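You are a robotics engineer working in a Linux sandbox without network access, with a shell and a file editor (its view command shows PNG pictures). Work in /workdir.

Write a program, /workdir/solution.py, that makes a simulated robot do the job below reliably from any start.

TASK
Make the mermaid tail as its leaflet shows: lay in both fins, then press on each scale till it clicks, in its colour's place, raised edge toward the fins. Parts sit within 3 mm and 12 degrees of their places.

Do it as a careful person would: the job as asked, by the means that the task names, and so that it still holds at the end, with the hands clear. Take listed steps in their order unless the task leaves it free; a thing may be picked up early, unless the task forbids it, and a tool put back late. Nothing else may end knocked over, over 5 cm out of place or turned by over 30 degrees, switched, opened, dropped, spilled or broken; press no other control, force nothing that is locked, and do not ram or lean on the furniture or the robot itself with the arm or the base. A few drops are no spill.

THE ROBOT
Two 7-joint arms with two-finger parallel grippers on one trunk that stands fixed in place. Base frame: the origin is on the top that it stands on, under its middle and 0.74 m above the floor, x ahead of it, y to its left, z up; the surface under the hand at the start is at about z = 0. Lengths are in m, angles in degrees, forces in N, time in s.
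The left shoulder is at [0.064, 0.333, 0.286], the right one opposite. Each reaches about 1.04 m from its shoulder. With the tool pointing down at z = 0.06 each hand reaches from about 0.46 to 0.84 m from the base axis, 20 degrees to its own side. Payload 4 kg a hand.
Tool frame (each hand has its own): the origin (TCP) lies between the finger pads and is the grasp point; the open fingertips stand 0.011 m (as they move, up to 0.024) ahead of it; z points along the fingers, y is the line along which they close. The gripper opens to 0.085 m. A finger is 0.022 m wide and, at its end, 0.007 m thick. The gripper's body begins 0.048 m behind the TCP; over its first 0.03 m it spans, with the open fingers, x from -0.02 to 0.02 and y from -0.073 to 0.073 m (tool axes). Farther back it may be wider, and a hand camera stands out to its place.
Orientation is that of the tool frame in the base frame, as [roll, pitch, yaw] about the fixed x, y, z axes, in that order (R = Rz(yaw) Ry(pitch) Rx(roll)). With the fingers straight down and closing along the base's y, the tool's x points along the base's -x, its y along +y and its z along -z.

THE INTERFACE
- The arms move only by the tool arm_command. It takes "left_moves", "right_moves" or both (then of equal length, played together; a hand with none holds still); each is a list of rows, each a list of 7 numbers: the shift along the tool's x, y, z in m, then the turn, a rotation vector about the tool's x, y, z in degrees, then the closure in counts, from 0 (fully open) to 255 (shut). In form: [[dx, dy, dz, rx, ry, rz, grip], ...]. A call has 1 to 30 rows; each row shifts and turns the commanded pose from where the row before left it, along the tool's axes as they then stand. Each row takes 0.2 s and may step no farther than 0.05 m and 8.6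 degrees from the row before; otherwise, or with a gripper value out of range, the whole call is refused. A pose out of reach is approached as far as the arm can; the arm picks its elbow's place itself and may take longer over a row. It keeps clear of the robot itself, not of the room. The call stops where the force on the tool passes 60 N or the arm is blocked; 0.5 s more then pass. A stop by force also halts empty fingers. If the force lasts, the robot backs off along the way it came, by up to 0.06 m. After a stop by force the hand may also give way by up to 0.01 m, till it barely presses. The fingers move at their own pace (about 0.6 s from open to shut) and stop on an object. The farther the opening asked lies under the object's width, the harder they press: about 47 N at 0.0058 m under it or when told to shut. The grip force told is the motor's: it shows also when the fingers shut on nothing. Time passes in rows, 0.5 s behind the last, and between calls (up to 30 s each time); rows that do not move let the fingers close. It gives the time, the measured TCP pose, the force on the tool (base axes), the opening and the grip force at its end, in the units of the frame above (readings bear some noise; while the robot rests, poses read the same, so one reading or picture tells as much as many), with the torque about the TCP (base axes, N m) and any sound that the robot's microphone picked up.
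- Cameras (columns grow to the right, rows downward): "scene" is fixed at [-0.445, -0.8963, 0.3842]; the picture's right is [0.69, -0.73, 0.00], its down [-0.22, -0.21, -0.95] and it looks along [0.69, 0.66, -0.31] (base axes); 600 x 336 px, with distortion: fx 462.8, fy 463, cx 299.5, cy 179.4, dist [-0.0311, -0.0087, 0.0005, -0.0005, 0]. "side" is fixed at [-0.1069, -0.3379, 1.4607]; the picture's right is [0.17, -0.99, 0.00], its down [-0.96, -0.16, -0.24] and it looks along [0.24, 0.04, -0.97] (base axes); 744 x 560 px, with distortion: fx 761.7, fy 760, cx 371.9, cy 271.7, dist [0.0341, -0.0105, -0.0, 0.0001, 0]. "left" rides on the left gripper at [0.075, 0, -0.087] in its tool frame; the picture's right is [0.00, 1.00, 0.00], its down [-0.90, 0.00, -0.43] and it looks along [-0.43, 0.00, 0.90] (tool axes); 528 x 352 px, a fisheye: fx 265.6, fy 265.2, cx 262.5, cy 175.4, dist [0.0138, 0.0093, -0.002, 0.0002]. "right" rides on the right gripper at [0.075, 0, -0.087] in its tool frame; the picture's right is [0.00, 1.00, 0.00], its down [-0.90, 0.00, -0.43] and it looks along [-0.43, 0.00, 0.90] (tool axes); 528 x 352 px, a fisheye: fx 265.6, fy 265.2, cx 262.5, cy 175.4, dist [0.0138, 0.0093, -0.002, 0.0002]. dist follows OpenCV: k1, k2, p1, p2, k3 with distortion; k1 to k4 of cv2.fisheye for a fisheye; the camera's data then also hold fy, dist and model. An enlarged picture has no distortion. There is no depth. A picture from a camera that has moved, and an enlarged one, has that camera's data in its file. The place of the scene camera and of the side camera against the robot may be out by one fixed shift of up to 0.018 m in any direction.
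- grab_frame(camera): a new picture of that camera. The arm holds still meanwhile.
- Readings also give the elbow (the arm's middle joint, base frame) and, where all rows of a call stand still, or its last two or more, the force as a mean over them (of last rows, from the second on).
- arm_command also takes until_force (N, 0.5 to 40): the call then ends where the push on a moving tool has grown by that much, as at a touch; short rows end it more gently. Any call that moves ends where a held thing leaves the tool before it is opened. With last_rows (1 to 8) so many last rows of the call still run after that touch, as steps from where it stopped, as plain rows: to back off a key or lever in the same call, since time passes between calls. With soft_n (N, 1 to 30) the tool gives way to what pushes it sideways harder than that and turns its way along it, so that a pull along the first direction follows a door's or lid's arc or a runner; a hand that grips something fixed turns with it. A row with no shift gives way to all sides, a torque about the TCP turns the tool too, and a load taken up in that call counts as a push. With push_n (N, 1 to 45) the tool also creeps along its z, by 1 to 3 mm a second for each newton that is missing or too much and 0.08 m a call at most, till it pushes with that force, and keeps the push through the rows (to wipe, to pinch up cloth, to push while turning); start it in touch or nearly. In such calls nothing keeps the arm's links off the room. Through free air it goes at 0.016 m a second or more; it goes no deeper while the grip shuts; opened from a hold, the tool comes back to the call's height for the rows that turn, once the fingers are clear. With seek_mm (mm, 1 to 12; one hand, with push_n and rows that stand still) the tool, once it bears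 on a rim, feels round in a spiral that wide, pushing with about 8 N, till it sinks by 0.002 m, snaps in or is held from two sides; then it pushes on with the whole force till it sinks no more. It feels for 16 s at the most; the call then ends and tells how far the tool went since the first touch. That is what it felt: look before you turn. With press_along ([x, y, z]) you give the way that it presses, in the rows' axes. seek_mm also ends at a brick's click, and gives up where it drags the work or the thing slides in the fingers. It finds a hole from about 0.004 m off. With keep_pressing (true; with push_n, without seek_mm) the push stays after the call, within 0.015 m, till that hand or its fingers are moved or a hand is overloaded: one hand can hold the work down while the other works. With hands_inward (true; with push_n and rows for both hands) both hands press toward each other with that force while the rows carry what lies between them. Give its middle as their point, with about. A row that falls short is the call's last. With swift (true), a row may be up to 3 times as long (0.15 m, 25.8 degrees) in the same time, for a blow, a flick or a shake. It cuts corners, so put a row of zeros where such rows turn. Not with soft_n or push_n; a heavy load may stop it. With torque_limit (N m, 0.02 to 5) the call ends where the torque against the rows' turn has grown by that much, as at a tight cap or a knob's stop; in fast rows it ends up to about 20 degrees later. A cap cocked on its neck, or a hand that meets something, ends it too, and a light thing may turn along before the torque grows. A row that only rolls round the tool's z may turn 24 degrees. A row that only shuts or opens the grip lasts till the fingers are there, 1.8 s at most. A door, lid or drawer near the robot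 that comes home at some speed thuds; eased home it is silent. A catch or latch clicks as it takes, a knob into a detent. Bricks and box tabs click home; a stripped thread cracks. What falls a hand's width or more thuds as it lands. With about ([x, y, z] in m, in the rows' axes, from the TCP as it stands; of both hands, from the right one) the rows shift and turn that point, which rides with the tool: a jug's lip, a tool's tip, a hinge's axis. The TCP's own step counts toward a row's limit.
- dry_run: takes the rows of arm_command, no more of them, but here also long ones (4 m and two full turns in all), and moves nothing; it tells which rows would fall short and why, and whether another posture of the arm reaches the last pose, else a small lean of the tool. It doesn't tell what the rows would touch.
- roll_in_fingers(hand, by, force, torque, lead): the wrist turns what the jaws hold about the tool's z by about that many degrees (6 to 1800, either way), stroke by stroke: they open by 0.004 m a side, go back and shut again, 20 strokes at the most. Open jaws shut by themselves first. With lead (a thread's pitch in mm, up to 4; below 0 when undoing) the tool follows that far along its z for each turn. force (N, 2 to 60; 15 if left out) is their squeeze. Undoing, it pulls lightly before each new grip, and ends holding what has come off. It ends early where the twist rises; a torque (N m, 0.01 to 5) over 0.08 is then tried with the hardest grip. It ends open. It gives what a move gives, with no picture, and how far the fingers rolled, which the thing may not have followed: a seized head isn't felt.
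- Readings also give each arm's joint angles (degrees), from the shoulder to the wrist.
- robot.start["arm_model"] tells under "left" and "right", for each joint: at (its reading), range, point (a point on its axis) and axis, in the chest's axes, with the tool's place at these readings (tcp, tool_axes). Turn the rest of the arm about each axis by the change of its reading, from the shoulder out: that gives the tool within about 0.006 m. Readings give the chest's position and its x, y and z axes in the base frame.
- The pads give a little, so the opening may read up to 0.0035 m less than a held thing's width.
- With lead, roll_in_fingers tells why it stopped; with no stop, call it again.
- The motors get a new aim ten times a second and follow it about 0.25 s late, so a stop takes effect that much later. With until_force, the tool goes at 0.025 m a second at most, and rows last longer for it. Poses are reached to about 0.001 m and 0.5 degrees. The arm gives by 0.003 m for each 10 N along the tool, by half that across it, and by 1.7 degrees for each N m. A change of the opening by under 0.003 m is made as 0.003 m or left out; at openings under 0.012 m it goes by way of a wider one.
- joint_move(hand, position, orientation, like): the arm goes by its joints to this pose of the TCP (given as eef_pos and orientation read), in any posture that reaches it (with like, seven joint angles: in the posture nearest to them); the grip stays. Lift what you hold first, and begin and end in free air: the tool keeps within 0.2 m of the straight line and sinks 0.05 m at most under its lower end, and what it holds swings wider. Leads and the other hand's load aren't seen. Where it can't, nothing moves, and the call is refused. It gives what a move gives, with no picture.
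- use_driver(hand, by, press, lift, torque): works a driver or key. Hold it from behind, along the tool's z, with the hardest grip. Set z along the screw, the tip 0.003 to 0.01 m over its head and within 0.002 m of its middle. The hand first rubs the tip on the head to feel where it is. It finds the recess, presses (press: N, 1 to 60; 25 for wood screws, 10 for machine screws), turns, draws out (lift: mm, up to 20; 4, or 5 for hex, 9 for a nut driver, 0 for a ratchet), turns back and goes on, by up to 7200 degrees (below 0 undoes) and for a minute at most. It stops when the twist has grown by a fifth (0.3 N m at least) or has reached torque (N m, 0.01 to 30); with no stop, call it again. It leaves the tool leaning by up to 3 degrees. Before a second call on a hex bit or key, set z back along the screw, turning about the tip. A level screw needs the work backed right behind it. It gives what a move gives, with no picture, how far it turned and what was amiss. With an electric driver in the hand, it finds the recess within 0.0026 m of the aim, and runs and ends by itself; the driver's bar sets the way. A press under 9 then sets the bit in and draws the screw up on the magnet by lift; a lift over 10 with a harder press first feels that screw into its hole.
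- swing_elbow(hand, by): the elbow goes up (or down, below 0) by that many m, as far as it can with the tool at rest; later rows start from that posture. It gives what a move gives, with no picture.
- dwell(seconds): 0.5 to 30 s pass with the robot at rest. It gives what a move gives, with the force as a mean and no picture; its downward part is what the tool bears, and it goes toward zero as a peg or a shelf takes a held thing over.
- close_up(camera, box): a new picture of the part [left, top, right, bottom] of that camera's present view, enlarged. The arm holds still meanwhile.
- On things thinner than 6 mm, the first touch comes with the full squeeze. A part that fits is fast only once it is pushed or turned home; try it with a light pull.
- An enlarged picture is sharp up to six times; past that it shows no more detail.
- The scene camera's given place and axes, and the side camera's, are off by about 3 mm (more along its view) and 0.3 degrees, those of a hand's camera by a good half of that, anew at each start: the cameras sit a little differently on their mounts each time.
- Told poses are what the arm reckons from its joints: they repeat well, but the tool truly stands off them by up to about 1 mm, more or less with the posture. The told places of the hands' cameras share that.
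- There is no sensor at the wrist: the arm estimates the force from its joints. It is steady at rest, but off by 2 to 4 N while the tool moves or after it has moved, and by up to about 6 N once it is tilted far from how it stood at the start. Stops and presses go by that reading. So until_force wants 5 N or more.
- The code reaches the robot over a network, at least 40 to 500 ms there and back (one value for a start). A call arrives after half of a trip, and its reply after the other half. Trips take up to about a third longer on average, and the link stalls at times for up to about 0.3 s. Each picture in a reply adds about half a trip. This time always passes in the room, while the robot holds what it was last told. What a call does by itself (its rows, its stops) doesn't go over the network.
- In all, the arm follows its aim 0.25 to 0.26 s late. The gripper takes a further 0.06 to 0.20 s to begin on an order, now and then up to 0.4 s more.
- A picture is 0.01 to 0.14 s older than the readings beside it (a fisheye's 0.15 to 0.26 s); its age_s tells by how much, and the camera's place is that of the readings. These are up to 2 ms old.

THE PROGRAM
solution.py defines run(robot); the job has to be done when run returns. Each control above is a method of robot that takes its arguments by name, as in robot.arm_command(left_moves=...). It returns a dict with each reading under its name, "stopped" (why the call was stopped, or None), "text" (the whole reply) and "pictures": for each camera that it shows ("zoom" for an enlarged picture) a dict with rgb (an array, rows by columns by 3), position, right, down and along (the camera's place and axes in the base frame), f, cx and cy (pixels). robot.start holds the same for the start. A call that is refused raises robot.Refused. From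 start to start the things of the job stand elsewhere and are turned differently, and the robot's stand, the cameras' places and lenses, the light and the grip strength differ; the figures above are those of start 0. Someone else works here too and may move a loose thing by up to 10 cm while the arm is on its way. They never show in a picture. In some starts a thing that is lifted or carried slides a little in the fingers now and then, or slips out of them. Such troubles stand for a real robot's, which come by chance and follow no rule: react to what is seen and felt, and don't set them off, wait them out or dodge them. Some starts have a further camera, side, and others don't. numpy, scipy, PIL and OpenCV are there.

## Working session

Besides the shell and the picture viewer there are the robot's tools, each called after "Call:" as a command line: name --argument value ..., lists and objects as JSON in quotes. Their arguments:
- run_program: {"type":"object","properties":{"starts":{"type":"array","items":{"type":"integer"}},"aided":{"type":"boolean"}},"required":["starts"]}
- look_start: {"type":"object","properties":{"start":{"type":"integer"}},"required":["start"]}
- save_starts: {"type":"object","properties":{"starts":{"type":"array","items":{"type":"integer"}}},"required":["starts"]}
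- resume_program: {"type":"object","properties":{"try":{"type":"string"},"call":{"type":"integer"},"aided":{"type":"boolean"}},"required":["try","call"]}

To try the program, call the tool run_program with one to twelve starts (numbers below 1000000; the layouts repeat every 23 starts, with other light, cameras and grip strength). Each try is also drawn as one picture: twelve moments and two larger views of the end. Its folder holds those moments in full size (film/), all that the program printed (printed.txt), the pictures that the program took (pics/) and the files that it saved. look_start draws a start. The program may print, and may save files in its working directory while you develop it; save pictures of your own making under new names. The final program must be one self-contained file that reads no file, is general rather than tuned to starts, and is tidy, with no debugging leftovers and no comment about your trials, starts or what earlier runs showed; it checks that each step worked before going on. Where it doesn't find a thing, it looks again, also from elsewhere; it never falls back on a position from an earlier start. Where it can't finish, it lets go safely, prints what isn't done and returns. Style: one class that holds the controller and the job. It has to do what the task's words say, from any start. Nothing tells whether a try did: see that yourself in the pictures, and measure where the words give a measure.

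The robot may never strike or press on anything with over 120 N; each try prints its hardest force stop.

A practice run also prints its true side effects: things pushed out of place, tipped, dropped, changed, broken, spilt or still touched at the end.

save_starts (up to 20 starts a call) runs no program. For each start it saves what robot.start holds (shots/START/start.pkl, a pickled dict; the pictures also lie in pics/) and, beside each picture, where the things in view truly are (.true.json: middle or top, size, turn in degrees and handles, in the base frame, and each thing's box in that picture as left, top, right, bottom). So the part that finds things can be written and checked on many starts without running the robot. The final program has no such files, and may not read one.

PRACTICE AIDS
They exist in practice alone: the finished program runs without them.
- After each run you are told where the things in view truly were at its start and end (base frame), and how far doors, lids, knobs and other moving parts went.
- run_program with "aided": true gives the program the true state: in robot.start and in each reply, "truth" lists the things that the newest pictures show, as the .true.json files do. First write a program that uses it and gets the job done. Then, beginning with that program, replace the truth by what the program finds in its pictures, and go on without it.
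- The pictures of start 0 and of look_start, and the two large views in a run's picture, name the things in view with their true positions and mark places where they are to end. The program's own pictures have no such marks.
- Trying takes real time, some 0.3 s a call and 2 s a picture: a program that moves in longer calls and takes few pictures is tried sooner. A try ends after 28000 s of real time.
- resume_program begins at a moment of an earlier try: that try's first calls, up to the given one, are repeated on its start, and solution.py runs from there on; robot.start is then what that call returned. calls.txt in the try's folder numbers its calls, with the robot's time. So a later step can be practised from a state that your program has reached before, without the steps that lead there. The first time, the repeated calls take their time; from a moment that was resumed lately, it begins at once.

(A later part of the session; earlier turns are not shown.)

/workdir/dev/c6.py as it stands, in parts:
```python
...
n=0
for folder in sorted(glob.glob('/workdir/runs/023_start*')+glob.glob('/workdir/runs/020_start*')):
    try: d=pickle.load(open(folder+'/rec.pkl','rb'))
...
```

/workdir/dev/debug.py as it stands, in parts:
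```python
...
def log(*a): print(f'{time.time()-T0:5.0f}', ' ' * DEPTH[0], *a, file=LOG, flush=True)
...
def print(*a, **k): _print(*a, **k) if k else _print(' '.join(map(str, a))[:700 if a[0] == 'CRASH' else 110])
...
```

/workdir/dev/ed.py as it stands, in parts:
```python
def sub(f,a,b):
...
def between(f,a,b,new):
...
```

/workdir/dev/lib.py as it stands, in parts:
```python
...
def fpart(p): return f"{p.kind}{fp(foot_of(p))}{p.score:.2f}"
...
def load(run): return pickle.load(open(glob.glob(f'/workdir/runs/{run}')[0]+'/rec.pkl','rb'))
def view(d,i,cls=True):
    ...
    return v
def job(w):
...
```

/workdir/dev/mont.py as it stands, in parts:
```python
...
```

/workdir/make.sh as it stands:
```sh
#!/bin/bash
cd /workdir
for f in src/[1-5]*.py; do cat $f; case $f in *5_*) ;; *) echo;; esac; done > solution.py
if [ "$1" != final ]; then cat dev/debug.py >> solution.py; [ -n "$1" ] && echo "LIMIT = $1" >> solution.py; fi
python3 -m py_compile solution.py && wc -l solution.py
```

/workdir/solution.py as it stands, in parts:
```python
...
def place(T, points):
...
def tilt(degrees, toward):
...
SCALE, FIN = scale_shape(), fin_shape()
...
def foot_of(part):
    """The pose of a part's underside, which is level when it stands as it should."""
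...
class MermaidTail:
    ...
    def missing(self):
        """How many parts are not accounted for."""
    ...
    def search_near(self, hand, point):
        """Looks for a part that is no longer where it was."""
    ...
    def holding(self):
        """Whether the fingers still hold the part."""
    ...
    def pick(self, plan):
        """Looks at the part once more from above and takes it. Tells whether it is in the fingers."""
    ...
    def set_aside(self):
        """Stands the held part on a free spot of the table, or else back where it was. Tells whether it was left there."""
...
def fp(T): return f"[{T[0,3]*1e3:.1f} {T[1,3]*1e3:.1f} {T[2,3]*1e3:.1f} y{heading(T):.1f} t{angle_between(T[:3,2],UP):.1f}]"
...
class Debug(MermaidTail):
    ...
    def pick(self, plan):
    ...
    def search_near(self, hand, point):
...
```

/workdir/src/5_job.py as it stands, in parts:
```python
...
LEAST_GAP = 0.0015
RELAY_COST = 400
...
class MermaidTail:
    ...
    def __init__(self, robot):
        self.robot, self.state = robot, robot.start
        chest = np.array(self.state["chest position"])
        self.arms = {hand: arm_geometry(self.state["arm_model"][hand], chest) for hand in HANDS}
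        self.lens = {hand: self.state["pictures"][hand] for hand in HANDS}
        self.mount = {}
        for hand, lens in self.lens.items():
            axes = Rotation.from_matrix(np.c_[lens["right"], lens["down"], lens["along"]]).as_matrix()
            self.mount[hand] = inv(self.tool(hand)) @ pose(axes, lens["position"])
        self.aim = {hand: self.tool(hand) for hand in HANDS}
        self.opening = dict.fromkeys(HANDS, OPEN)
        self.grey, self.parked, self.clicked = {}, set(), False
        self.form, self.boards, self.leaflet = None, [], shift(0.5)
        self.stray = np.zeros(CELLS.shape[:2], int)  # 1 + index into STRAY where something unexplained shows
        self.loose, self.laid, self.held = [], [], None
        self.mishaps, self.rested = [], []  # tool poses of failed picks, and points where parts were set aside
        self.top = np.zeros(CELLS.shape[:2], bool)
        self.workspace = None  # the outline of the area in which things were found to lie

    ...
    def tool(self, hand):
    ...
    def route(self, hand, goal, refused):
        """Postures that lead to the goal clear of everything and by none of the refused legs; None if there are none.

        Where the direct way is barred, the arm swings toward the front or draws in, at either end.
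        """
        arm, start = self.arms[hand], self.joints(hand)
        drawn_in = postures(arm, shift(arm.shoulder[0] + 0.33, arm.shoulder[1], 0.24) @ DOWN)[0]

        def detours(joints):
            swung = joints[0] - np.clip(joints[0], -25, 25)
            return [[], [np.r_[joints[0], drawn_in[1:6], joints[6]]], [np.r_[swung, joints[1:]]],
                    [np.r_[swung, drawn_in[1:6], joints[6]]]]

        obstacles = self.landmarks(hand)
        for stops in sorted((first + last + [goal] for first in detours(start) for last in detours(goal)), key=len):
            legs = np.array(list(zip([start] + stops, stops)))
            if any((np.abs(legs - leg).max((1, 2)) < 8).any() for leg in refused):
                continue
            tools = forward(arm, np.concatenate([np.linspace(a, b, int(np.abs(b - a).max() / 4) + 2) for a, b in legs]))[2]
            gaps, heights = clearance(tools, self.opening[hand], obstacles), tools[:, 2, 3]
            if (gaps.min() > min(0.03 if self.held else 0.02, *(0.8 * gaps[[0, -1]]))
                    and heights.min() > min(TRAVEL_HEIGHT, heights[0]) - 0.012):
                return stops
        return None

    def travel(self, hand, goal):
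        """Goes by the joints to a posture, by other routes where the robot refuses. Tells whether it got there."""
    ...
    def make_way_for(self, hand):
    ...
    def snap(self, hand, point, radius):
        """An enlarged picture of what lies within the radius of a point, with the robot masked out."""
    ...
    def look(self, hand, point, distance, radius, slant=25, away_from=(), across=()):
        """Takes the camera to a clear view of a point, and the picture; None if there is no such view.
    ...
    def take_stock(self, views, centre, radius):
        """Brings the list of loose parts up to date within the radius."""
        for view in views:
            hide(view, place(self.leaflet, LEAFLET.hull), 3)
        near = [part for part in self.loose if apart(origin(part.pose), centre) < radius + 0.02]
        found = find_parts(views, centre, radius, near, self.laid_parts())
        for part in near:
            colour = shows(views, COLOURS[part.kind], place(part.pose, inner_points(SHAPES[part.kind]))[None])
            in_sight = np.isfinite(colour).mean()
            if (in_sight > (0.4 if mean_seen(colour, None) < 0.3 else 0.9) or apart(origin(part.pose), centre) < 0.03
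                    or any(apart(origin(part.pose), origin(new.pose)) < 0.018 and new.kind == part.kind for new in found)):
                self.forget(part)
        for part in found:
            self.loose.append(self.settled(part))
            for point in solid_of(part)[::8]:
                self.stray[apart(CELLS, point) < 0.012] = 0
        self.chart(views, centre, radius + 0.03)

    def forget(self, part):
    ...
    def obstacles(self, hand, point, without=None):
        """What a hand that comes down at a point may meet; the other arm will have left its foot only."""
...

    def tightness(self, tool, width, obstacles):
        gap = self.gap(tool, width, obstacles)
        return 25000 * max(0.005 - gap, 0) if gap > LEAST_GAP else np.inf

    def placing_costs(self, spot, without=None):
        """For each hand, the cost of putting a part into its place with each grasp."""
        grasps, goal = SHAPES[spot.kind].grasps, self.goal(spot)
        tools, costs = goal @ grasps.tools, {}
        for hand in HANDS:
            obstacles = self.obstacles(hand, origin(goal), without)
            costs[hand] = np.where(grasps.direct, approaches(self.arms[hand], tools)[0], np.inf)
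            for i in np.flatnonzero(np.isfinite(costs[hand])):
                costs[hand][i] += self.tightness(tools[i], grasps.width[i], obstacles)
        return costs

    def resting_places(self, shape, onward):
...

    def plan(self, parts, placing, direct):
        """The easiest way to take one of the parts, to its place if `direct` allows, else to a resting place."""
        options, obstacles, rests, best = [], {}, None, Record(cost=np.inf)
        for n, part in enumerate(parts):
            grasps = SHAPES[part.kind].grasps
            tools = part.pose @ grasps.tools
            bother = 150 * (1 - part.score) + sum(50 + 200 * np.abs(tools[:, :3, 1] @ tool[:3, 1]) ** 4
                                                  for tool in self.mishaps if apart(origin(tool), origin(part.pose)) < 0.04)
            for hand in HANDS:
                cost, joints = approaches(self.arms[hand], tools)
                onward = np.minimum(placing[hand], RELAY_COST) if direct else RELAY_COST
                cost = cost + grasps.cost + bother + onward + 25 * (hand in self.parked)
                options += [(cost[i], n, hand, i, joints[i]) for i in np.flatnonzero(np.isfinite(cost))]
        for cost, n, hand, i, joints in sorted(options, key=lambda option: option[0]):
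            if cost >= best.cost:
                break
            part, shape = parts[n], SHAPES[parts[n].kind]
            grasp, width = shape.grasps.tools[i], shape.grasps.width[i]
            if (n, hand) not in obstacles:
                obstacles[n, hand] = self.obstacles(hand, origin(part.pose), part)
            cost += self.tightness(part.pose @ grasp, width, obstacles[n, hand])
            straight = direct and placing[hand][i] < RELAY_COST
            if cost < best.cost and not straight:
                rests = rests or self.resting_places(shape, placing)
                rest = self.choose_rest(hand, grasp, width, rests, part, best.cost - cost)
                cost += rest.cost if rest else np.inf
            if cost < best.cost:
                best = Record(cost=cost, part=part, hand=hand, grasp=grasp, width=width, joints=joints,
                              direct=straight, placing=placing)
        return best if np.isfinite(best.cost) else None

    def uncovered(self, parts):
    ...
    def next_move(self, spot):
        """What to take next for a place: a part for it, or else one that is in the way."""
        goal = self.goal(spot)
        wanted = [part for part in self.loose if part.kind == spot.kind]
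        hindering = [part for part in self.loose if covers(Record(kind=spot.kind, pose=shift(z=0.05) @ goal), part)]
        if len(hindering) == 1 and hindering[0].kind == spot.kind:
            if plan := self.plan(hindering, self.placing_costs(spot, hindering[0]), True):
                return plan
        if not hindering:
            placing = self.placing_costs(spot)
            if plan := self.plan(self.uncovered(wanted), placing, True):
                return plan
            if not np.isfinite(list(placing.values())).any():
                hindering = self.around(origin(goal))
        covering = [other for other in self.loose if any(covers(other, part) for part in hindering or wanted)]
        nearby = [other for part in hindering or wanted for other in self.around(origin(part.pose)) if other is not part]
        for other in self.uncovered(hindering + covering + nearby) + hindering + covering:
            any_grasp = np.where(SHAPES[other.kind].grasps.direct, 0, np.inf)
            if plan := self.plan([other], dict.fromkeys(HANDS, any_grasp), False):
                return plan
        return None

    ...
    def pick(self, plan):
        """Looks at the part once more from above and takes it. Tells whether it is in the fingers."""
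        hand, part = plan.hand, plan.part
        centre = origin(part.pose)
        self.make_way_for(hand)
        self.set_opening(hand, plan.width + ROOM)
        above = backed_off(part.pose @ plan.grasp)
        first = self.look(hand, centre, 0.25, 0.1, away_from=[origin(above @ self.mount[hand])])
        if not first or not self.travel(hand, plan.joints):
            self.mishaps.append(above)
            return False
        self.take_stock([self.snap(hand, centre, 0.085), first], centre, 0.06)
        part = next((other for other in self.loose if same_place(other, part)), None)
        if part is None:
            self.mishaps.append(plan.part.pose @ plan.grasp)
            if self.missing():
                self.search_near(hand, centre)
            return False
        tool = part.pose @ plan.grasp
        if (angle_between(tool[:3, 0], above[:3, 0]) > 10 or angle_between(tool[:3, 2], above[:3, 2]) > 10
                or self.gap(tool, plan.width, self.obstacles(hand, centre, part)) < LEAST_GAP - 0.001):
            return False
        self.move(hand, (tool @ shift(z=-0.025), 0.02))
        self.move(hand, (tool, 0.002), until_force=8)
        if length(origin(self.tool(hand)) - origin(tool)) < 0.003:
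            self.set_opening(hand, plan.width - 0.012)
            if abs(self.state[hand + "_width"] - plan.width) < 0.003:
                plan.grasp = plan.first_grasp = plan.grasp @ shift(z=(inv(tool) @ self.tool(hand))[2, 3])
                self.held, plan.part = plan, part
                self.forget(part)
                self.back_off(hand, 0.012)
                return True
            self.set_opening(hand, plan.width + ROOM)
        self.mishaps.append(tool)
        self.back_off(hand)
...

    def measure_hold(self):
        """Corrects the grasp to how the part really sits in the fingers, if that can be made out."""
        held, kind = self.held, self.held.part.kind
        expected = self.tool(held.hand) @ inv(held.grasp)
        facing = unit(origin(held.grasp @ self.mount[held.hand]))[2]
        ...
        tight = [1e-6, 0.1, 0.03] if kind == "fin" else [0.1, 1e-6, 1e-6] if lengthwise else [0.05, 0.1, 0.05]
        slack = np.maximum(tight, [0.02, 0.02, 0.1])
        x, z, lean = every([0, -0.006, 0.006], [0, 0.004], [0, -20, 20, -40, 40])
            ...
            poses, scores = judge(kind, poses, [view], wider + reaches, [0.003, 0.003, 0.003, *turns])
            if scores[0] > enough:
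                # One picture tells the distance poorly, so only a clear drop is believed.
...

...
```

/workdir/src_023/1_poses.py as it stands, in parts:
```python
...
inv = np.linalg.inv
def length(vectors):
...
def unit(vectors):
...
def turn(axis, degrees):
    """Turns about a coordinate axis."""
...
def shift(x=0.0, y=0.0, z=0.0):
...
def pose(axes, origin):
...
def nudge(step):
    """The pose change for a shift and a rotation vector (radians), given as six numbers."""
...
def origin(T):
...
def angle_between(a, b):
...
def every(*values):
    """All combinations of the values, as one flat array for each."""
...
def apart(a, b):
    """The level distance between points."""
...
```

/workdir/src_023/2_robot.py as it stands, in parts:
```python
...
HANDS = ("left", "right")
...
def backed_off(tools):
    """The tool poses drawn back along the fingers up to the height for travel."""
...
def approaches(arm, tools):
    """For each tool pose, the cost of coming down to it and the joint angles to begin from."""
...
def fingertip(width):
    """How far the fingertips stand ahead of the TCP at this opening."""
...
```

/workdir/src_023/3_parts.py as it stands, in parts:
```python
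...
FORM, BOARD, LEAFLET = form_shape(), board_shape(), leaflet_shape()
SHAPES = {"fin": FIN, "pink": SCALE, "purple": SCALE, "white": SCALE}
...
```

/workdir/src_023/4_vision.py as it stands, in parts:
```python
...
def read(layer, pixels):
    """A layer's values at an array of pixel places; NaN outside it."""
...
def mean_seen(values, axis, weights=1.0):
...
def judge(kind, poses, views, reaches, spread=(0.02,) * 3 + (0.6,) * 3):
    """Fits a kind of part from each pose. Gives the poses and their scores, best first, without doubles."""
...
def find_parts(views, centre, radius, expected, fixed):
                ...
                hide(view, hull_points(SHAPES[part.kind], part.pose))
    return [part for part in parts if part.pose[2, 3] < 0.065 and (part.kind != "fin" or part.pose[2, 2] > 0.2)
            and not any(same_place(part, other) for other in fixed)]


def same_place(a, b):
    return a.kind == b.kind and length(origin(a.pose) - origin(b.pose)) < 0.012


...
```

```bash
cd /workdir/dev && cat ed.py && cat > e30.py <<'E'
from ed import *
between(5, '''        slack = np.maximum(tight, [0.02, 0.02, 0.1])''', '''            if scores[0] > enough:''',
'''        rise, pitch = every([0, 0.002], [0, -6, 6])
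        rocked = expected @ shift(z=rise) @ turn("y", pitch)
        x, z, lean = every([0, -0.006, 0.006], [0, 0.004], [0, -20, 20, -40, 40])
        slid = view.tool @ shift(x, 0, z + tip) @ turn("y", lean) @ shift(z=-tip) @ inv(held.grasp)
        for poses, wider, turns, enough in ((rocked[:1], [], tight, 0.88), (rocked, [], [0.1] * 3, 0.8),
                                            (np.r_[rocked, slid], [0.006], np.maximum(tight, [0.03, 0.05, 0.1]), 0.65)):
            poses, scores = judge(kind, poses, [view], wider + [0.004, 0.003, 0.002, 0.001, 0.001], [0.003] * 3 + list(turns))
''')
sub(5, '''        held, kind = self.held, self.held.part.kind
        expected =''', '''        held, kind, tip = self.held, self.held.part.kind, fingertip(self.held.width)
        expected =''')
E
python3 e30.py; sed -n '/def measure_hold/,/def follow_form/p' ../src/5_job.py
```

```text
def sub(f,a,b):
    f='/workdir/src/'+{1:'1_poses',2:'2_robot',3:'3_parts',4:'4_vision',5:'5_job'}[f]+'.py' if isinstance(f,int) else f
    s=open(f).read(); assert s.count(a)==1,(f,s.count(a),a); open(f,'w').write(s.replace(a,b))
def between(f,a,b,new):
    f='/workdir/src/'+{1:'1_poses',2:'2_robot',3:'3_parts',4:'4_vision',5:'5_job'}[f]+'.py' if isinstance(f,int) else f
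    s=open(f).read(); assert s.count(a)==1,(f,s.count(a),a); i=s.index(a); j=s.index(b,i+1); open(f,'w').write(s[:i]+new+s[j:])
    def measure_hold(self):
        """Corrects the grasp to how the part really sits in the fingers, if that can be made out."""
        held, kind, tip = self.held, self.held.part.kind, fingertip(self.held.width)
        expected = self.tool(held.hand) @ inv(held.grasp)
        facing = unit(origin(held.grasp @ self.mount[held.hand]))[2]
        if abs(facing) < 0.35:  # the camera sees it edge on
            return
        view = self.snap(held.hand, origin(expected), length(SHAPES[kind].outline).max() + 0.012)
        if kind == "white":  # in the hand's shadow, white looks like the table
            view.likely["pale"] = np.maximum(view.likely["pale"], view.likely["white"] + 0.7 * view.likely["table"])
        # A part turns about the closing line; the pads mostly square up a fin's sides and a scale's straight end.
        lengthwise = abs(held.grasp[0, 1]) > 0.99
        tight = [1e-6, 0.1, 0.03] if kind == "fin" else [0.1, 1e-6, 1e-6] if lengthwise else [0.05, 0.1, 0.05]
        rise, pitch = every([0, 0.002], [0, -6, 6])
        rocked = expected @ shift(z=rise) @ turn("y", pitch)
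        x, z, lean = every([0, -0.006, 0.006], [0, 0.004], [0, -20, 20, -40, 40])
        slid = view.tool @ shift(x, 0, z + tip) @ turn("y", lean) @ shift(z=-tip) @ inv(held.grasp)
        for poses, wider, turns, enough in ((rocked[:1], [], tight, 0.88), (rocked, [], [0.1] * 3, 0.8),
                                            (np.r_[rocked, slid], [0.006], np.maximum(tight, [0.03, 0.05, 0.1]), 0.65)):
            poses, scores = judge(kind, poses, [view], wider + [0.004, 0.003, 0.002, 0.001, 0.001], [0.003] * 3 + list(turns))
            if scores[0] > enough:
                # One picture tells the distance poorly, so only a clear drop is believed.
                normal, ray = expected[:3, 2] * np.sign(facing), origin(view.camera) - origin(poses[0])
                rise = (origin(poses[0]) - origin(expected)) @ normal
                doubt = rise if rise > -0.004 else -0.001
                held.grasp = inv(shift(*(-ray * doubt / (ray @ normal))) @ poses[0]) @ view.tool
                return

    def follow_form(self, view, reaches=(0.003, 0.002, 0.0015), spread=0.0005):
```

```bash
cd /workdir && cat > dev/c7.py <<'E'
exec(open('/workdir/dev/lib.py').read())
import re
n=0; fails=[0,0]
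for folder in sorted(glob.glob('/workdir/runs/023_start*')):
    d=pickle.load(open(folder+'/rec.pkl','rb'))
    L=open(folder+'/log.txt').read().split('\n'); j=job(d['end'])
    for k,l in enumerate(L):
        m=re.search(r' hold (\d+) (\w+) \[(.*?)\] \[(.*?)\]',l)
        if not m: continue
        i=int(m[1]); r=d['views'][i]
        if not r['held'] or r['radius']>0.5 or r['held'].part.kind is None: continue
        held=r['held']; kind=held.part.kind; n+=1
        old=nudge(np.r_[np.array(m[3].split(),float)/1e3,np.radians(np.array(m[4].split(),float))])
        v=view(d,i); j.held=held; j.snap=lambda *a: v; j.tool=lambda h: v.tool
        g=held.grasp; j.measure_hold(); new=g@inv(held.grasp)
        fails[0]+=m[2]!='True'; fails[1]+=held.grasp is g
        hub=inv(SHAPES[kind].rest)
        dd=length((origin(new@hub)-origin(old@hub))[:2]); da=np.degrees(Rotation.from_matrix((inv(old)@new)[:3,:3]).magnitude())
        if dd>0.0017 or da>6.5:
            nxt=[x for x in L[k+1:k+14] if 'lower' in x or 'lies' in x][:2]
            print(folder[-7:],i,kind,m[2][0],'old',m[3],'/',m[4],'new',*np.round(origin(new)*1e3,1),'/',*np.round(Rotation.from_matrix(new[:3,:3]).as_rotvec(degrees=True),0),'|',' '.join(x.split(' F')[0][6:].strip() for x in nxt)[:70])
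print(n,fails)
E
time python3 dev/c7.py 2>&1 | tr -s ' ' | cut -c1-200 | tail -40
```

```text
start15 157 pink T old 1.5 -3.3 0. / -3. 0. 0. new 0.5 -2.1 -0.0 / -1.0 3.0 -1.0 | lower 5.8 err [ 0.3 -0.1] lower 5.5 err [-0.5 -0.2]
start15 159 pink T old 0. 0.2 0. / -0.8 0. 0. new -1.0 1.0 -0.0 / 1.0 3.0 -0.0 | lower 5.4 err [-0.1 -0.5] lower 5.5 err [0.1 0.1]
_start2 137 pink T old 0.2 9.7 0. / -0.2 0. -0. new 0.3 4.0 0.0 / 47.0 3.0 -2.0 | lower 0.3 err [-0. -0.5] lies [ 0.5 -10.6 0. ] [-0. -0. 0.5]
_start2 168 purple T old -0.3 -0.5 0. / -1.3 0. -0. new -0.1 -0.5 -0.0 / 2.0 6.0 -1.0 | lower 2.2 err [ 0.1 -0.5] lies [0.1 0.8 0. ] [ 0. -0. -0.3]
start21 131 purple T old -0.9 1.2 0. / -3.2 0. -0. new 0.1 1.3 -0.0 / 0.0 6.0 1.0 | lower 0.8 err [ 0.3 -0. ] lies [-0.2 -0.2 0. ] [ 0. -0. 0.8]
start21 137 pink T old -3.3 1.7 0. / -0.3 -0. -0. new -0.2 2.9 0.0 / 0.0 4.0 1.0 | lower 3.0 err [-0.2 -0.2] lower 3.0 err [0.3 0.2]
start21 172 pink T old 0.3 1. -3.2 / -0.5 0. 0. new 1.0 3.3 -0.0 / 47.0 3.0 -4.0 | lower -1.5 err [ 1. -1.3] lies [ 0.1 -1.1 0. ] [ 0. -0. 0.]
_start7 183 pink T old 12.3 3.9 0.1 / 1.9 15.3 -0.3 new -0.8 -0.0 -0.0 / -2.0 1.0 1.0 | lower 8.9 err [-0.2 0.5] lies [-9.6 -4.9 0. ] [ 0. -0. -1.1]
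_start8 75 purple T old -2.6 -4. 0. / 6.5 0. 0. new 0.0 -2.0 -0.0 / -0.0 9.0 -0.0 | lower 2.0 err [ 0.2 -0. ] lies [1.3 3.5 4.2] [-31.4 11.4 2.7]
_start8 192 purple T old -1. -2. 0. / 3. 0. 0. new 0.3 -1.5 0.0 / -0.0 7.0 -1.0 | lower 1.1 err [-0.8 -0. ] lies [0.1 0.3 0. ] [-0. -0. -0.4]
302 [0, 0]
real	0m58.604s
user	0m56.550s
sys	0m2.282s
```

```bash
cd /workdir && cat > dev/c8.py <<'E'
exec(open('/workdir/dev/lib.py').read())
import re
J=judge; calls=[]
def judge(kind,poses,views,*a):
    P,S=J(kind,poses,views,*a); calls.append((P[0],S[0])); return P,S
for folder in sorted(glob.glob('/workdir/runs/023_start*')+glob.glob('/workdir/runs/020_start*')+glob.glob('/workdir/runs/022_start*')):
    try: d=pickle.load(open(folder+'/rec.pkl','rb'))
    except Exception: continue
    L=open(folder+'/log.txt').read().split('\n'); j=job(d['end'])
    for k,l in enumerate(L):
        m=re.search(r' hold (\d+) (\w+) \[(.*?)\] \[(.*?)\]',l)
        if not m: continue
        i=int(m[1]); r=d['views'][i]
        if not r['held'] or r['radius']>0.5: continue
        held=r['held']; kind=held.part.kind
        v=view(d,i); j.held=held; j.snap=lambda *a: v; j.tool=lambda h: v.tool
        g=held.grasp; calls.clear(); j.measure_hold(); exp=v.tool@inv(g)
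        if len(calls)==3:
            nxt=[x for x in L[k+1:k+14] if 'lower' in x or 'lies' in x][:2]
            f=lambda T:' '.join(f'{x:.0f}' for x in origin(T)*1e3)+'/'+' '.join(f'{x:.0f}' for x in Rotation.from_matrix(T[:3,:3]).as_rotvec(degrees=True))
            print(folder[14:].replace('start',''),i,kind,f'face {unit(origin(g@j.mount[held.hand]))[2]:.2f}',*[f'{s:.2f} ({f(inv(exp)@p)})' for p,s in calls[1:]],'used',*np.round(np.array((m[3]+' '+m[4]).split(),float)).astype(int),'|',' '.join(x.split(' err')[0][6:].strip() for x in nxt)[:48])
E
time python3 dev/c8.py 2>&1 | tr -s ' ' | cut -c1-170 | tail -40
```

```text
020_14 89 white face 0.83 0.31 (2 -1 1/3 -9 -0) 0.36 (-1 5 0/41 -1 0) used 0 0 0 0 0 0 | lower 63.1 lower 1.4
022_6 58 white face -0.95 0.67 (0 -0 -2/6 7 -1) 0.69 (-0 0 -5/3 0 3) used 0 0 0 0 0 0 | lower -0.7
023_2 137 pink face 0.37 0.70 (0 0 1/0 1 1) 0.85 (0 0 -2/47 3 -2) used 0 10 0 0 0 0 | lower 0.3 lies [ 0.5 -10.6 0. ] [-0. -0. 0
023_21 172 pink face 0.37 0.70 (0 0 1/1 1 -1) 0.80 (1 -3 -3/47 3 -4) used 0 1 -3 0 0 0 | lower -1.5 lies [ 0.1 -1.1 0. ] [ 0. -0. 0.]
023_7 183 pink face 0.52 0.66 (-1 0 -0/-2 1 1) 0.66 (-1 -0 -0/-2 1 1) used 12 4 0 2 15 0 | lower 8.9 lies [-9.6 -4.9 0. ] [ 0. -0. -1.1]
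real	2m7.282s
user	2m2.956s
sys	0m3.345s
```

```bash
cd /workdir/dev && cat > e31.py <<'E'
from ed import *
between(5, '''        for poses, wider, turns, enough in ((rocked[:1]''', '''            if scores[0] > enough:''',
'''        for poses, turns, enough in ((rocked[:1], tight, 0.88), (rocked, [0.1] * 3, 0.65), (slid, [0.1] * 3, 0.7)):
            poses, scores = judge(kind, poses, [view], [0.004, 0.003, 0.002, 0.001, 0.001], [0.003] * 3 + turns)
''')
sub(5,'''        rise, pitch = every([0, 0.002], [0, -6, 6])
        rocked = expected @ shift(z=rise) @ turn("y", pitch)
''','''        z, pitch = every([0, 0.002], [0, -6, 6])
        rocked = expected @ shift(z=z) @ turn("y", pitch)
''')
# doubles
sub(5,'''            if (in_sight > (0.4 if mean_seen(colour, None) < 0.3 else 0.9) or apart(origin(part.pose), centre) < 0.03
                    or any(apart(origin(part.pose), origin(new.pose)) < 0.018 and new.kind == part.kind for new in found)):
                self.forget(part)
''','''            if in_sight > (0.4 if mean_seen(colour, None) < 0.3 else 0.9) or apart(origin(part.pose), centre) < 0.03:
                self.forget(part)
        self.loose = [part for part in self.loose if not any(same_place(part, new, 0.018) for new in found)]
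''')
sub(4,'''def same_place(a, b):
    return a.kind == b.kind and length(origin(a.pose) - origin(b.pose)) < 0.012
''','''def same_place(a, b, within=0.012):
    return a.kind == b.kind and length(origin(a.pose) - origin(b.pose)) < within
''')
sub(4,'''    return [part for part in parts if part.pose[2, 3] < 0.065 and (part.kind != "fin" or part.pose[2, 2] > 0.2)
            and not any(same_place(part, other) for other in fixed)]
''','''    parts = [part for part in parts if part.pose[2, 3] < 0.065 and (part.kind != "fin" or part.pose[2, 2] > 0.2)]
    return [part for n, part in enumerate(parts) if not any(same_place(part, other) for other in fixed + parts[:n])]
''')
# mishaps by hand
sub(5,'''        self.mishaps, self.rested = [], []  # tool poses of failed picks, and points where parts were set aside
''','''        self.mishaps, self.rested = [], []  # hands and tool poses of failed picks; points where parts were set aside
        self.least_gap = LEAST_GAP
''')
sub(5,'''            bother = 150 * (1 - part.score) + sum(50 + 200 * np.abs(tools[:, :3, 1] @ tool[:3, 1]) ** 4
                                                  for tool in self.mishaps if apart(origin(tool), origin(part.pose)) < 0.04)
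            for hand in HANDS:
                cost, joints = approaches(self.arms[hand], tools)
                onward = np.minimum(placing[hand], RELAY_COST) if direct else RELAY_COST
                cost = cost + grasps.cost + bother + onward + 25 * (hand in self.parked)
''','''            for hand in HANDS:
                cost, joints = approaches(self.arms[hand], tools)
                bother = sum(50 + 100 * (failed == hand) + 200 * np.abs(tools[:, :3, 1] @ tool[:3, 1]) ** 4
                             for failed, tool in self.mishaps if apart(origin(tool), origin(part.pose)) < 0.04)
                onward = np.minimum(placing[hand], RELAY_COST) if direct else RELAY_COST
                cost = cost + grasps.cost + bother + onward + 150 * (1 - part.score) + 25 * (hand in self.parked)
''')
sub(5,'self.mishaps.append(above)','self.mishaps.append((hand, plan.part.pose @ plan.grasp))')
sub(5,'self.mishaps.append(plan.part.pose @ plan.grasp)','self.mishaps.append((hand, plan.part.pose @ plan.grasp))')
sub(5,'self.mishaps.append(tool)','self.mishaps.append((hand, tool))')
E
python3 e31.py; grep -n "LEAST_GAP\|mishaps" ../src/5_job.py
```

```text
5:LEAST_GAP = 0.0015
28:        self.mishaps, self.rested = [], []  # hands and tool poses of failed picks; points where parts were set aside
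29:        self.least_gap = LEAST_GAP
391:        return 25000 * max(0.005 - gap, 0) if gap > LEAST_GAP else np.inf
431:            if price >= budget or angle_between(tool[:3, 2], -UP) > MOST_SLANT or self.gap(tool, width, NOTHING) < LEAST_GAP:
436:                if self.gap(tools[i], width, self.obstacles(hand, origin(tools[i]), part)) > LEAST_GAP:
449:                             for failed, tool in self.mishaps if apart(origin(tool), origin(part.pose)) < 0.04)
518:            self.mishaps.append((hand, plan.part.pose @ plan.grasp))
523:            self.mishaps.append((hand, plan.part.pose @ plan.grasp))
529:                or self.gap(tool, plan.width, self.obstacles(hand, centre, part)) < LEAST_GAP - 0.001):
542:        self.mishaps.append((hand, tool))
```

```bash
cd /workdir/dev && cat > e32.py <<'E'
from ed import *
sub(5,'''        self.least_gap = LEAST_GAP
''','')
sub(5,'''    def tightness(self, tool, width, obstacles):
        gap = self.gap(tool, width, obstacles)
        return 25000 * max(0.005 - gap, 0) if gap > LEAST_GAP else np.inf
''','''    def tightness(self, tool, width, obstacles, least_gap=LEAST_GAP):
        gap = self.gap(tool, width, obstacles)
        return 25000 * max(0.005 - gap, 0) if gap > least_gap else np.inf
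''')
sub(5,'def plan(self, parts, placing, direct):','def plan(self, parts, placing, direct, least_gap=LEAST_GAP):')
sub(5,'cost += self.tightness(part.pose @ grasp, width, obstacles[n, hand])','cost += self.tightness(part.pose @ grasp, width, obstacles[n, hand], least_gap)')
sub(5,'direct=straight, placing=placing)','direct=straight, placing=placing, least_gap=least_gap)')
sub(5,'< LEAST_GAP - 0.001):','< plan.least_gap - 0.001):')
between(5,'''        for other in self.uncovered(hindering + covering + nearby)''','''        return None

    # ---------------------------------------------------------------------------- Handling''',
'''        in_the_way = self.uncovered(hindering + covering + nearby) + hindering + covering
        for least_gap, parts in ((LEAST_GAP, in_the_way), (0, (hindering or self.uncovered(wanted)) + in_the_way)):
            for part in parts:
                any_grasp = np.where(SHAPES[part.kind].grasps.direct, 0, np.inf)
                if plan := self.plan([part], dict.fromkeys(HANDS, any_grasp), False, least_gap):
                    return plan
''')
between(5,'''        if not first or not self.travel(hand, plan.joints):''','''        self.take_stock([self.snap(hand, centre, 0.085)''','''        if not first or not self.travel(hand, plan.joints):
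            self.mishaps.append((hand, tool))
            return False
''')
sub(5,'''        above = backed_off(part.pose @ plan.grasp)
        first = self.look(hand, centre, 0.25, 0.1, away_from=[origin(above @ self.mount[hand])])
''','''        first = self.look(hand, centre, 0.25, 0.1, away_from=[origin(backed_off(planned) @ self.mount[hand])])
''')
sub(5,'''        centre = origin(part.pose)
        self.make_way_for(hand)
''','''        centre, planned = origin(part.pose), part.pose @ plan.grasp
        self.make_way_for(hand)
''')
sub(5,'''            self.mishaps.append((hand, tool))
            return False
        self.take_stock''','''            self.mishaps.append((hand, planned))
            return False
        self.take_stock''')
sub(5,'self.mishaps.append((hand, plan.part.pose @ plan.grasp))','self.mishaps.append((hand, planned))')
sub(5,'angle_between(tool[:3, 0], above[:3, 0]) > 10 or angle_between(tool[:3, 2], above[:3, 2]) > 10','angle_between(tool[:3, :3].T, planned[:3, :3].T).max() > 10')
E
python3 e32.py; sed -n '/def next_move/,/def measure_hold/p' ../src/5_job.py
cat > c9.py <<'E'
exec(open('/workdir/dev/lib.py').read())
import time
for r,k in [('8',6),('8',7),('8',8),('16',16)]:
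    d=load('023_start'+r); n,name,w=d['worlds'][k]; j=job(w); j.mishaps=[]
    j.laid=[s for s in FORM.places if any(s.name==x.name for x in j.laid)]
    spot=[s for s in FORM.places if s.name==name][0]; t=time.time()
    p=j.next_move(spot); print(r,k,p and (p.hand,fpart(p.part),round(p.cost),p.direct,p.least_gap),round(time.time()-t,1))
E
python3 c9.py
```

```text
    def next_move(self, spot):
        """What to take next for a place: a part for it, or else one that is in the way."""
        goal = self.goal(spot)
        wanted = [part for part in self.loose if part.kind == spot.kind]
        hindering = [part for part in self.loose if covers(Record(kind=spot.kind, pose=shift(z=0.05) @ goal), part)]
        if len(hindering) == 1 and hindering[0].kind == spot.kind:
            if plan := self.plan(hindering, self.placing_costs(spot, hindering[0]), True):
                return plan
        if not hindering:
            placing = self.placing_costs(spot)
            if plan := self.plan(self.uncovered(wanted), placing, True):
                return plan
            if not np.isfinite(list(placing.values())).any():
                hindering = self.around(origin(goal))
        covering = [other for other in self.loose if any(covers(other, part) for part in hindering or wanted)]
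        nearby = [other for part in hindering or wanted for other in self.around(origin(part.pose)) if other is not part]
        in_the_way = self.uncovered(hindering + covering + nearby) + hindering + covering
        for least_gap, parts in ((LEAST_GAP, in_the_way), (0, (hindering or self.uncovered(wanted)) + in_the_way)):
            for part in parts:
                any_grasp = np.where(SHAPES[part.kind].grasps.direct, 0, np.inf)
                if plan := self.plan([part], dict.fromkeys(HANDS, any_grasp), False, least_gap):
                    return plan
        return None

    # ---------------------------------------------------------------------------- Handling

    def holding(self):
        """Whether the fingers still hold the part."""
        if self.held and self.state[self.held.hand + "_width"] < self.held.width - 0.007:
            self.held = None
        return self.held is not None

    def pick(self, plan):
        """Looks at the part once more from above and takes it. Tells whether it is in the fingers."""
        hand, part = plan.hand, plan.part
        centre, planned = origin(part.pose), part.pose @ plan.grasp
        self.make_way_for(hand)
        self.set_opening(hand, plan.width + ROOM)
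        first = self.look(hand, centre, 0.25, 0.1, away_from=[origin(backed_off(planned) @ self.mount[hand])])
        if not first or not self.travel(hand, plan.joints):
            self.mishaps.append((hand, planned))
            return False
        self.take_stock([self.snap(hand, centre, 0.085), first], centre, 0.06)
        part = next((other for other in self.loose if same_place(other, part)), None)
        if part is None:
            self.mishaps.append((hand, planned))
            if self.missing():
                self.search_near(hand, centre)
            return False
        tool = part.pose @ plan.grasp
        if (angle_between(tool[:3, :3].T, planned[:3, :3].T).max() > 10
                or self.gap(tool, plan.width, self.obstacles(hand, centre, part)) < plan.least_gap - 0.001):
            return False
        self.move(hand, (tool @ shift(z=-0.025), 0.02))
        self.move(hand, (tool, 0.002), until_force=8)
        if length(origin(self.tool(hand)) - origin(tool)) < 0.003:
            self.set_opening(hand, plan.width - 0.012)
            if abs(self.state[hand + "_width"] - plan.width) < 0.003:
                plan.grasp = plan.first_grasp = plan.grasp @ shift(z=(inv(tool) @ self.tool(hand))[2, 3])
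                self.held, plan.part = plan, part
                self.forget(part)
                self.back_off(hand, 0.012)
                return True
            self.set_opening(hand, plan.width + ROOM)
        self.mishaps.append((hand, tool))
        self.back_off(hand)
        self.check_on(hand, centre)
        return False

    def measure_hold(self):
8 6 ('right', 'purple[318.7 -52.7 18.2 y-89.3 t33.4]0.94', 630, False, 0) 4.4
8 7 ('right', 'purple[318.6 -53.2 18.5 y-89.2 t34.0]0.98', 627, False, 0) 4.7
8 8 ('right', 'purple[317.9 -53.1 17.7 y-89.5 t33.9]0.97', 627, np.False_, 0.0015) 1.6
16 16 ('right', 'white[235.3 197.8 13.9 y-158.3 t52.0]0.71', 672, False, 0) 2.9
```

```bash
cd /workdir && cat dev/probe3.py; cat dev/sm.py
```

```text
import random
class Probe(Debug):
    def check_fins(self): pass
    def fill(self, spot):
        if spot is not FORM.places[0]: return
        rnd = random.Random(os.urandom(8))
        normal = list(SCALE.stances)
        reverse = [(0, shift(z=-place(T, SCALE.solid[:, :3])[:, 2].min()) @ T) for d in (114, 108) for T in tilt(d, np.arange(0, 360, 90))]
        any_grasp = dict.fromkeys(HANDS, np.where(SCALE.grasps.direct, 0, np.inf))
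        for trial, kind in enumerate(['white', 'purple', 'pink', 'white', 'purple', 'pink']):
            parts = [p for p in self.uncovered(self.loose) if p.kind == kind and foot_of(p)[2, 2] > 0.999]
            SCALE.stances = reverse; t = time.time()
            plan = self.plan(parts, any_grasp, False)
            log('TRIAL invert', kind, plan and (fpart(plan.part), plan.cost), f'{time.time()-t:.1f}s')
            ok = plan and self.pick(plan) and self.holding() and self.set_aside()
            SCALE.stances = normal
            if not ok:
                if plan: self.search_near(plan.hand, origin(self.tool(plan.hand)))
                continue
            for n in range(4):
                parts = [p for p in self.loose if p.kind != 'fin' and p.pose[2, 2] < 0]
                log('TRIAL inverted parts', [fpart(p) for p in parts], 'missing', self.missing())
                if not parts: break
                t = time.time(); WORLDS.append((self.ncall, 'flip', world(self)))
                plan = self.plan(parts, any_grasp, False)
                log('TRIAL flip', plan and f"{plan.hand} cost {plan.cost:.0f} closing {heading(plan.grasp @ turn('z', 90)):.0f} lean {angle_between(plan.grasp[:3,2], UP):.0f}", f'{time.time()-t:.1f}s')
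                if not plan: break
                if self.pick(plan) and not (self.holding() and self.set_aside()):
                    self.search_near(plan.hand, origin(self.tool(plan.hand)))
    def let_go(self, goal):
        log('release at', fp(goal)); super().let_go(goal)
Debug = Probe
import sys,glob,re
for r in sorted(glob.glob(f'/workdir/runs/{sys.argv[1]}_start*')):
    L=open(r+'/log.txt').read().split('\n')
    c=lambda p:sum(bool(re.search(p,l)) for l in L)
    F=[int(x) for l in L for x in re.findall(r'press True (\d+)',l)]
    print(r.split('/')[-1],'t',L[-2][:5].strip(),'plans',c('== plan'),'relay',c('direct False'),'lowers',c(' lower '),'pressed',len(F),max(F,default=0),'|',*[f'{k}:{c(p)}' for k,p in dict(noplan=r'== plan .* None',pickF='pick FAILED',holdF='hold .* FAILED',formF='form .* FAILED',pressF='press FAILED',travF='TRAVEL F',refused='REFUSED',left='left the tool',search='SEARCH',heard='heard: (?!snap)',stop=r'stopped(?!.*left the tool)',odd='odd posture',crash='Traceback').items() if c(p)])
```

```bash
cd /workdir && cat > dev/probe4.py <<'E'

class Probe(Debug):
    def fill(self, spot):
        if spot is FORM.places[2]:
            normal = list(SCALE.stances)
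            reverse = [(0, shift(z=-place(T, SCALE.solid[:, :3])[:, 2].min()) @ T) for d in (114, 108) for T in tilt(d, np.arange(0, 360, 90))]
            any_grasp = dict.fromkeys(HANDS, np.where(SCALE.grasps.direct, 0, np.inf))
            for kind in ['white', 'purple', 'pink']:
                parts = [p for p in self.uncovered(self.loose) if p.kind == kind and foot_of(p)[2, 2] > 0.999]
                SCALE.stances = reverse
                plan = self.plan(parts, any_grasp, False)
                log('TRIAL invert', kind, plan and (fpart(plan.part), plan.cost))
                ok = plan and self.pick(plan) and self.holding() and self.set_aside()
                SCALE.stances = normal
                if not ok and plan: self.search_near(plan.hand, origin(self.tool(plan.hand)))
            log('TRIAL inverted parts', [fpart(p) for p in self.loose if p.kind != 'fin' and p.pose[2, 2] < 0], 'missing', self.missing())
        if spot is FORM.places[4]:
            log('TRIAL offset', fp(self.form)); self.form = self.form @ shift(0.005, -0.005)
        if spot is FORM.places[10]:
            log('TRIAL offset', fp(self.form)); self.form = self.form @ shift(-0.004, 0.012) @ turn('z', 2)
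        super().fill(spot)
    def let_go(self, goal):
        log('release at', fp(goal)); super().let_go(goal)
Debug = Probe
E
./make.sh && cat dev/probe4.py >> solution.py && python3 -m py_compile solution.py
```

```text
1549 solution.py
```

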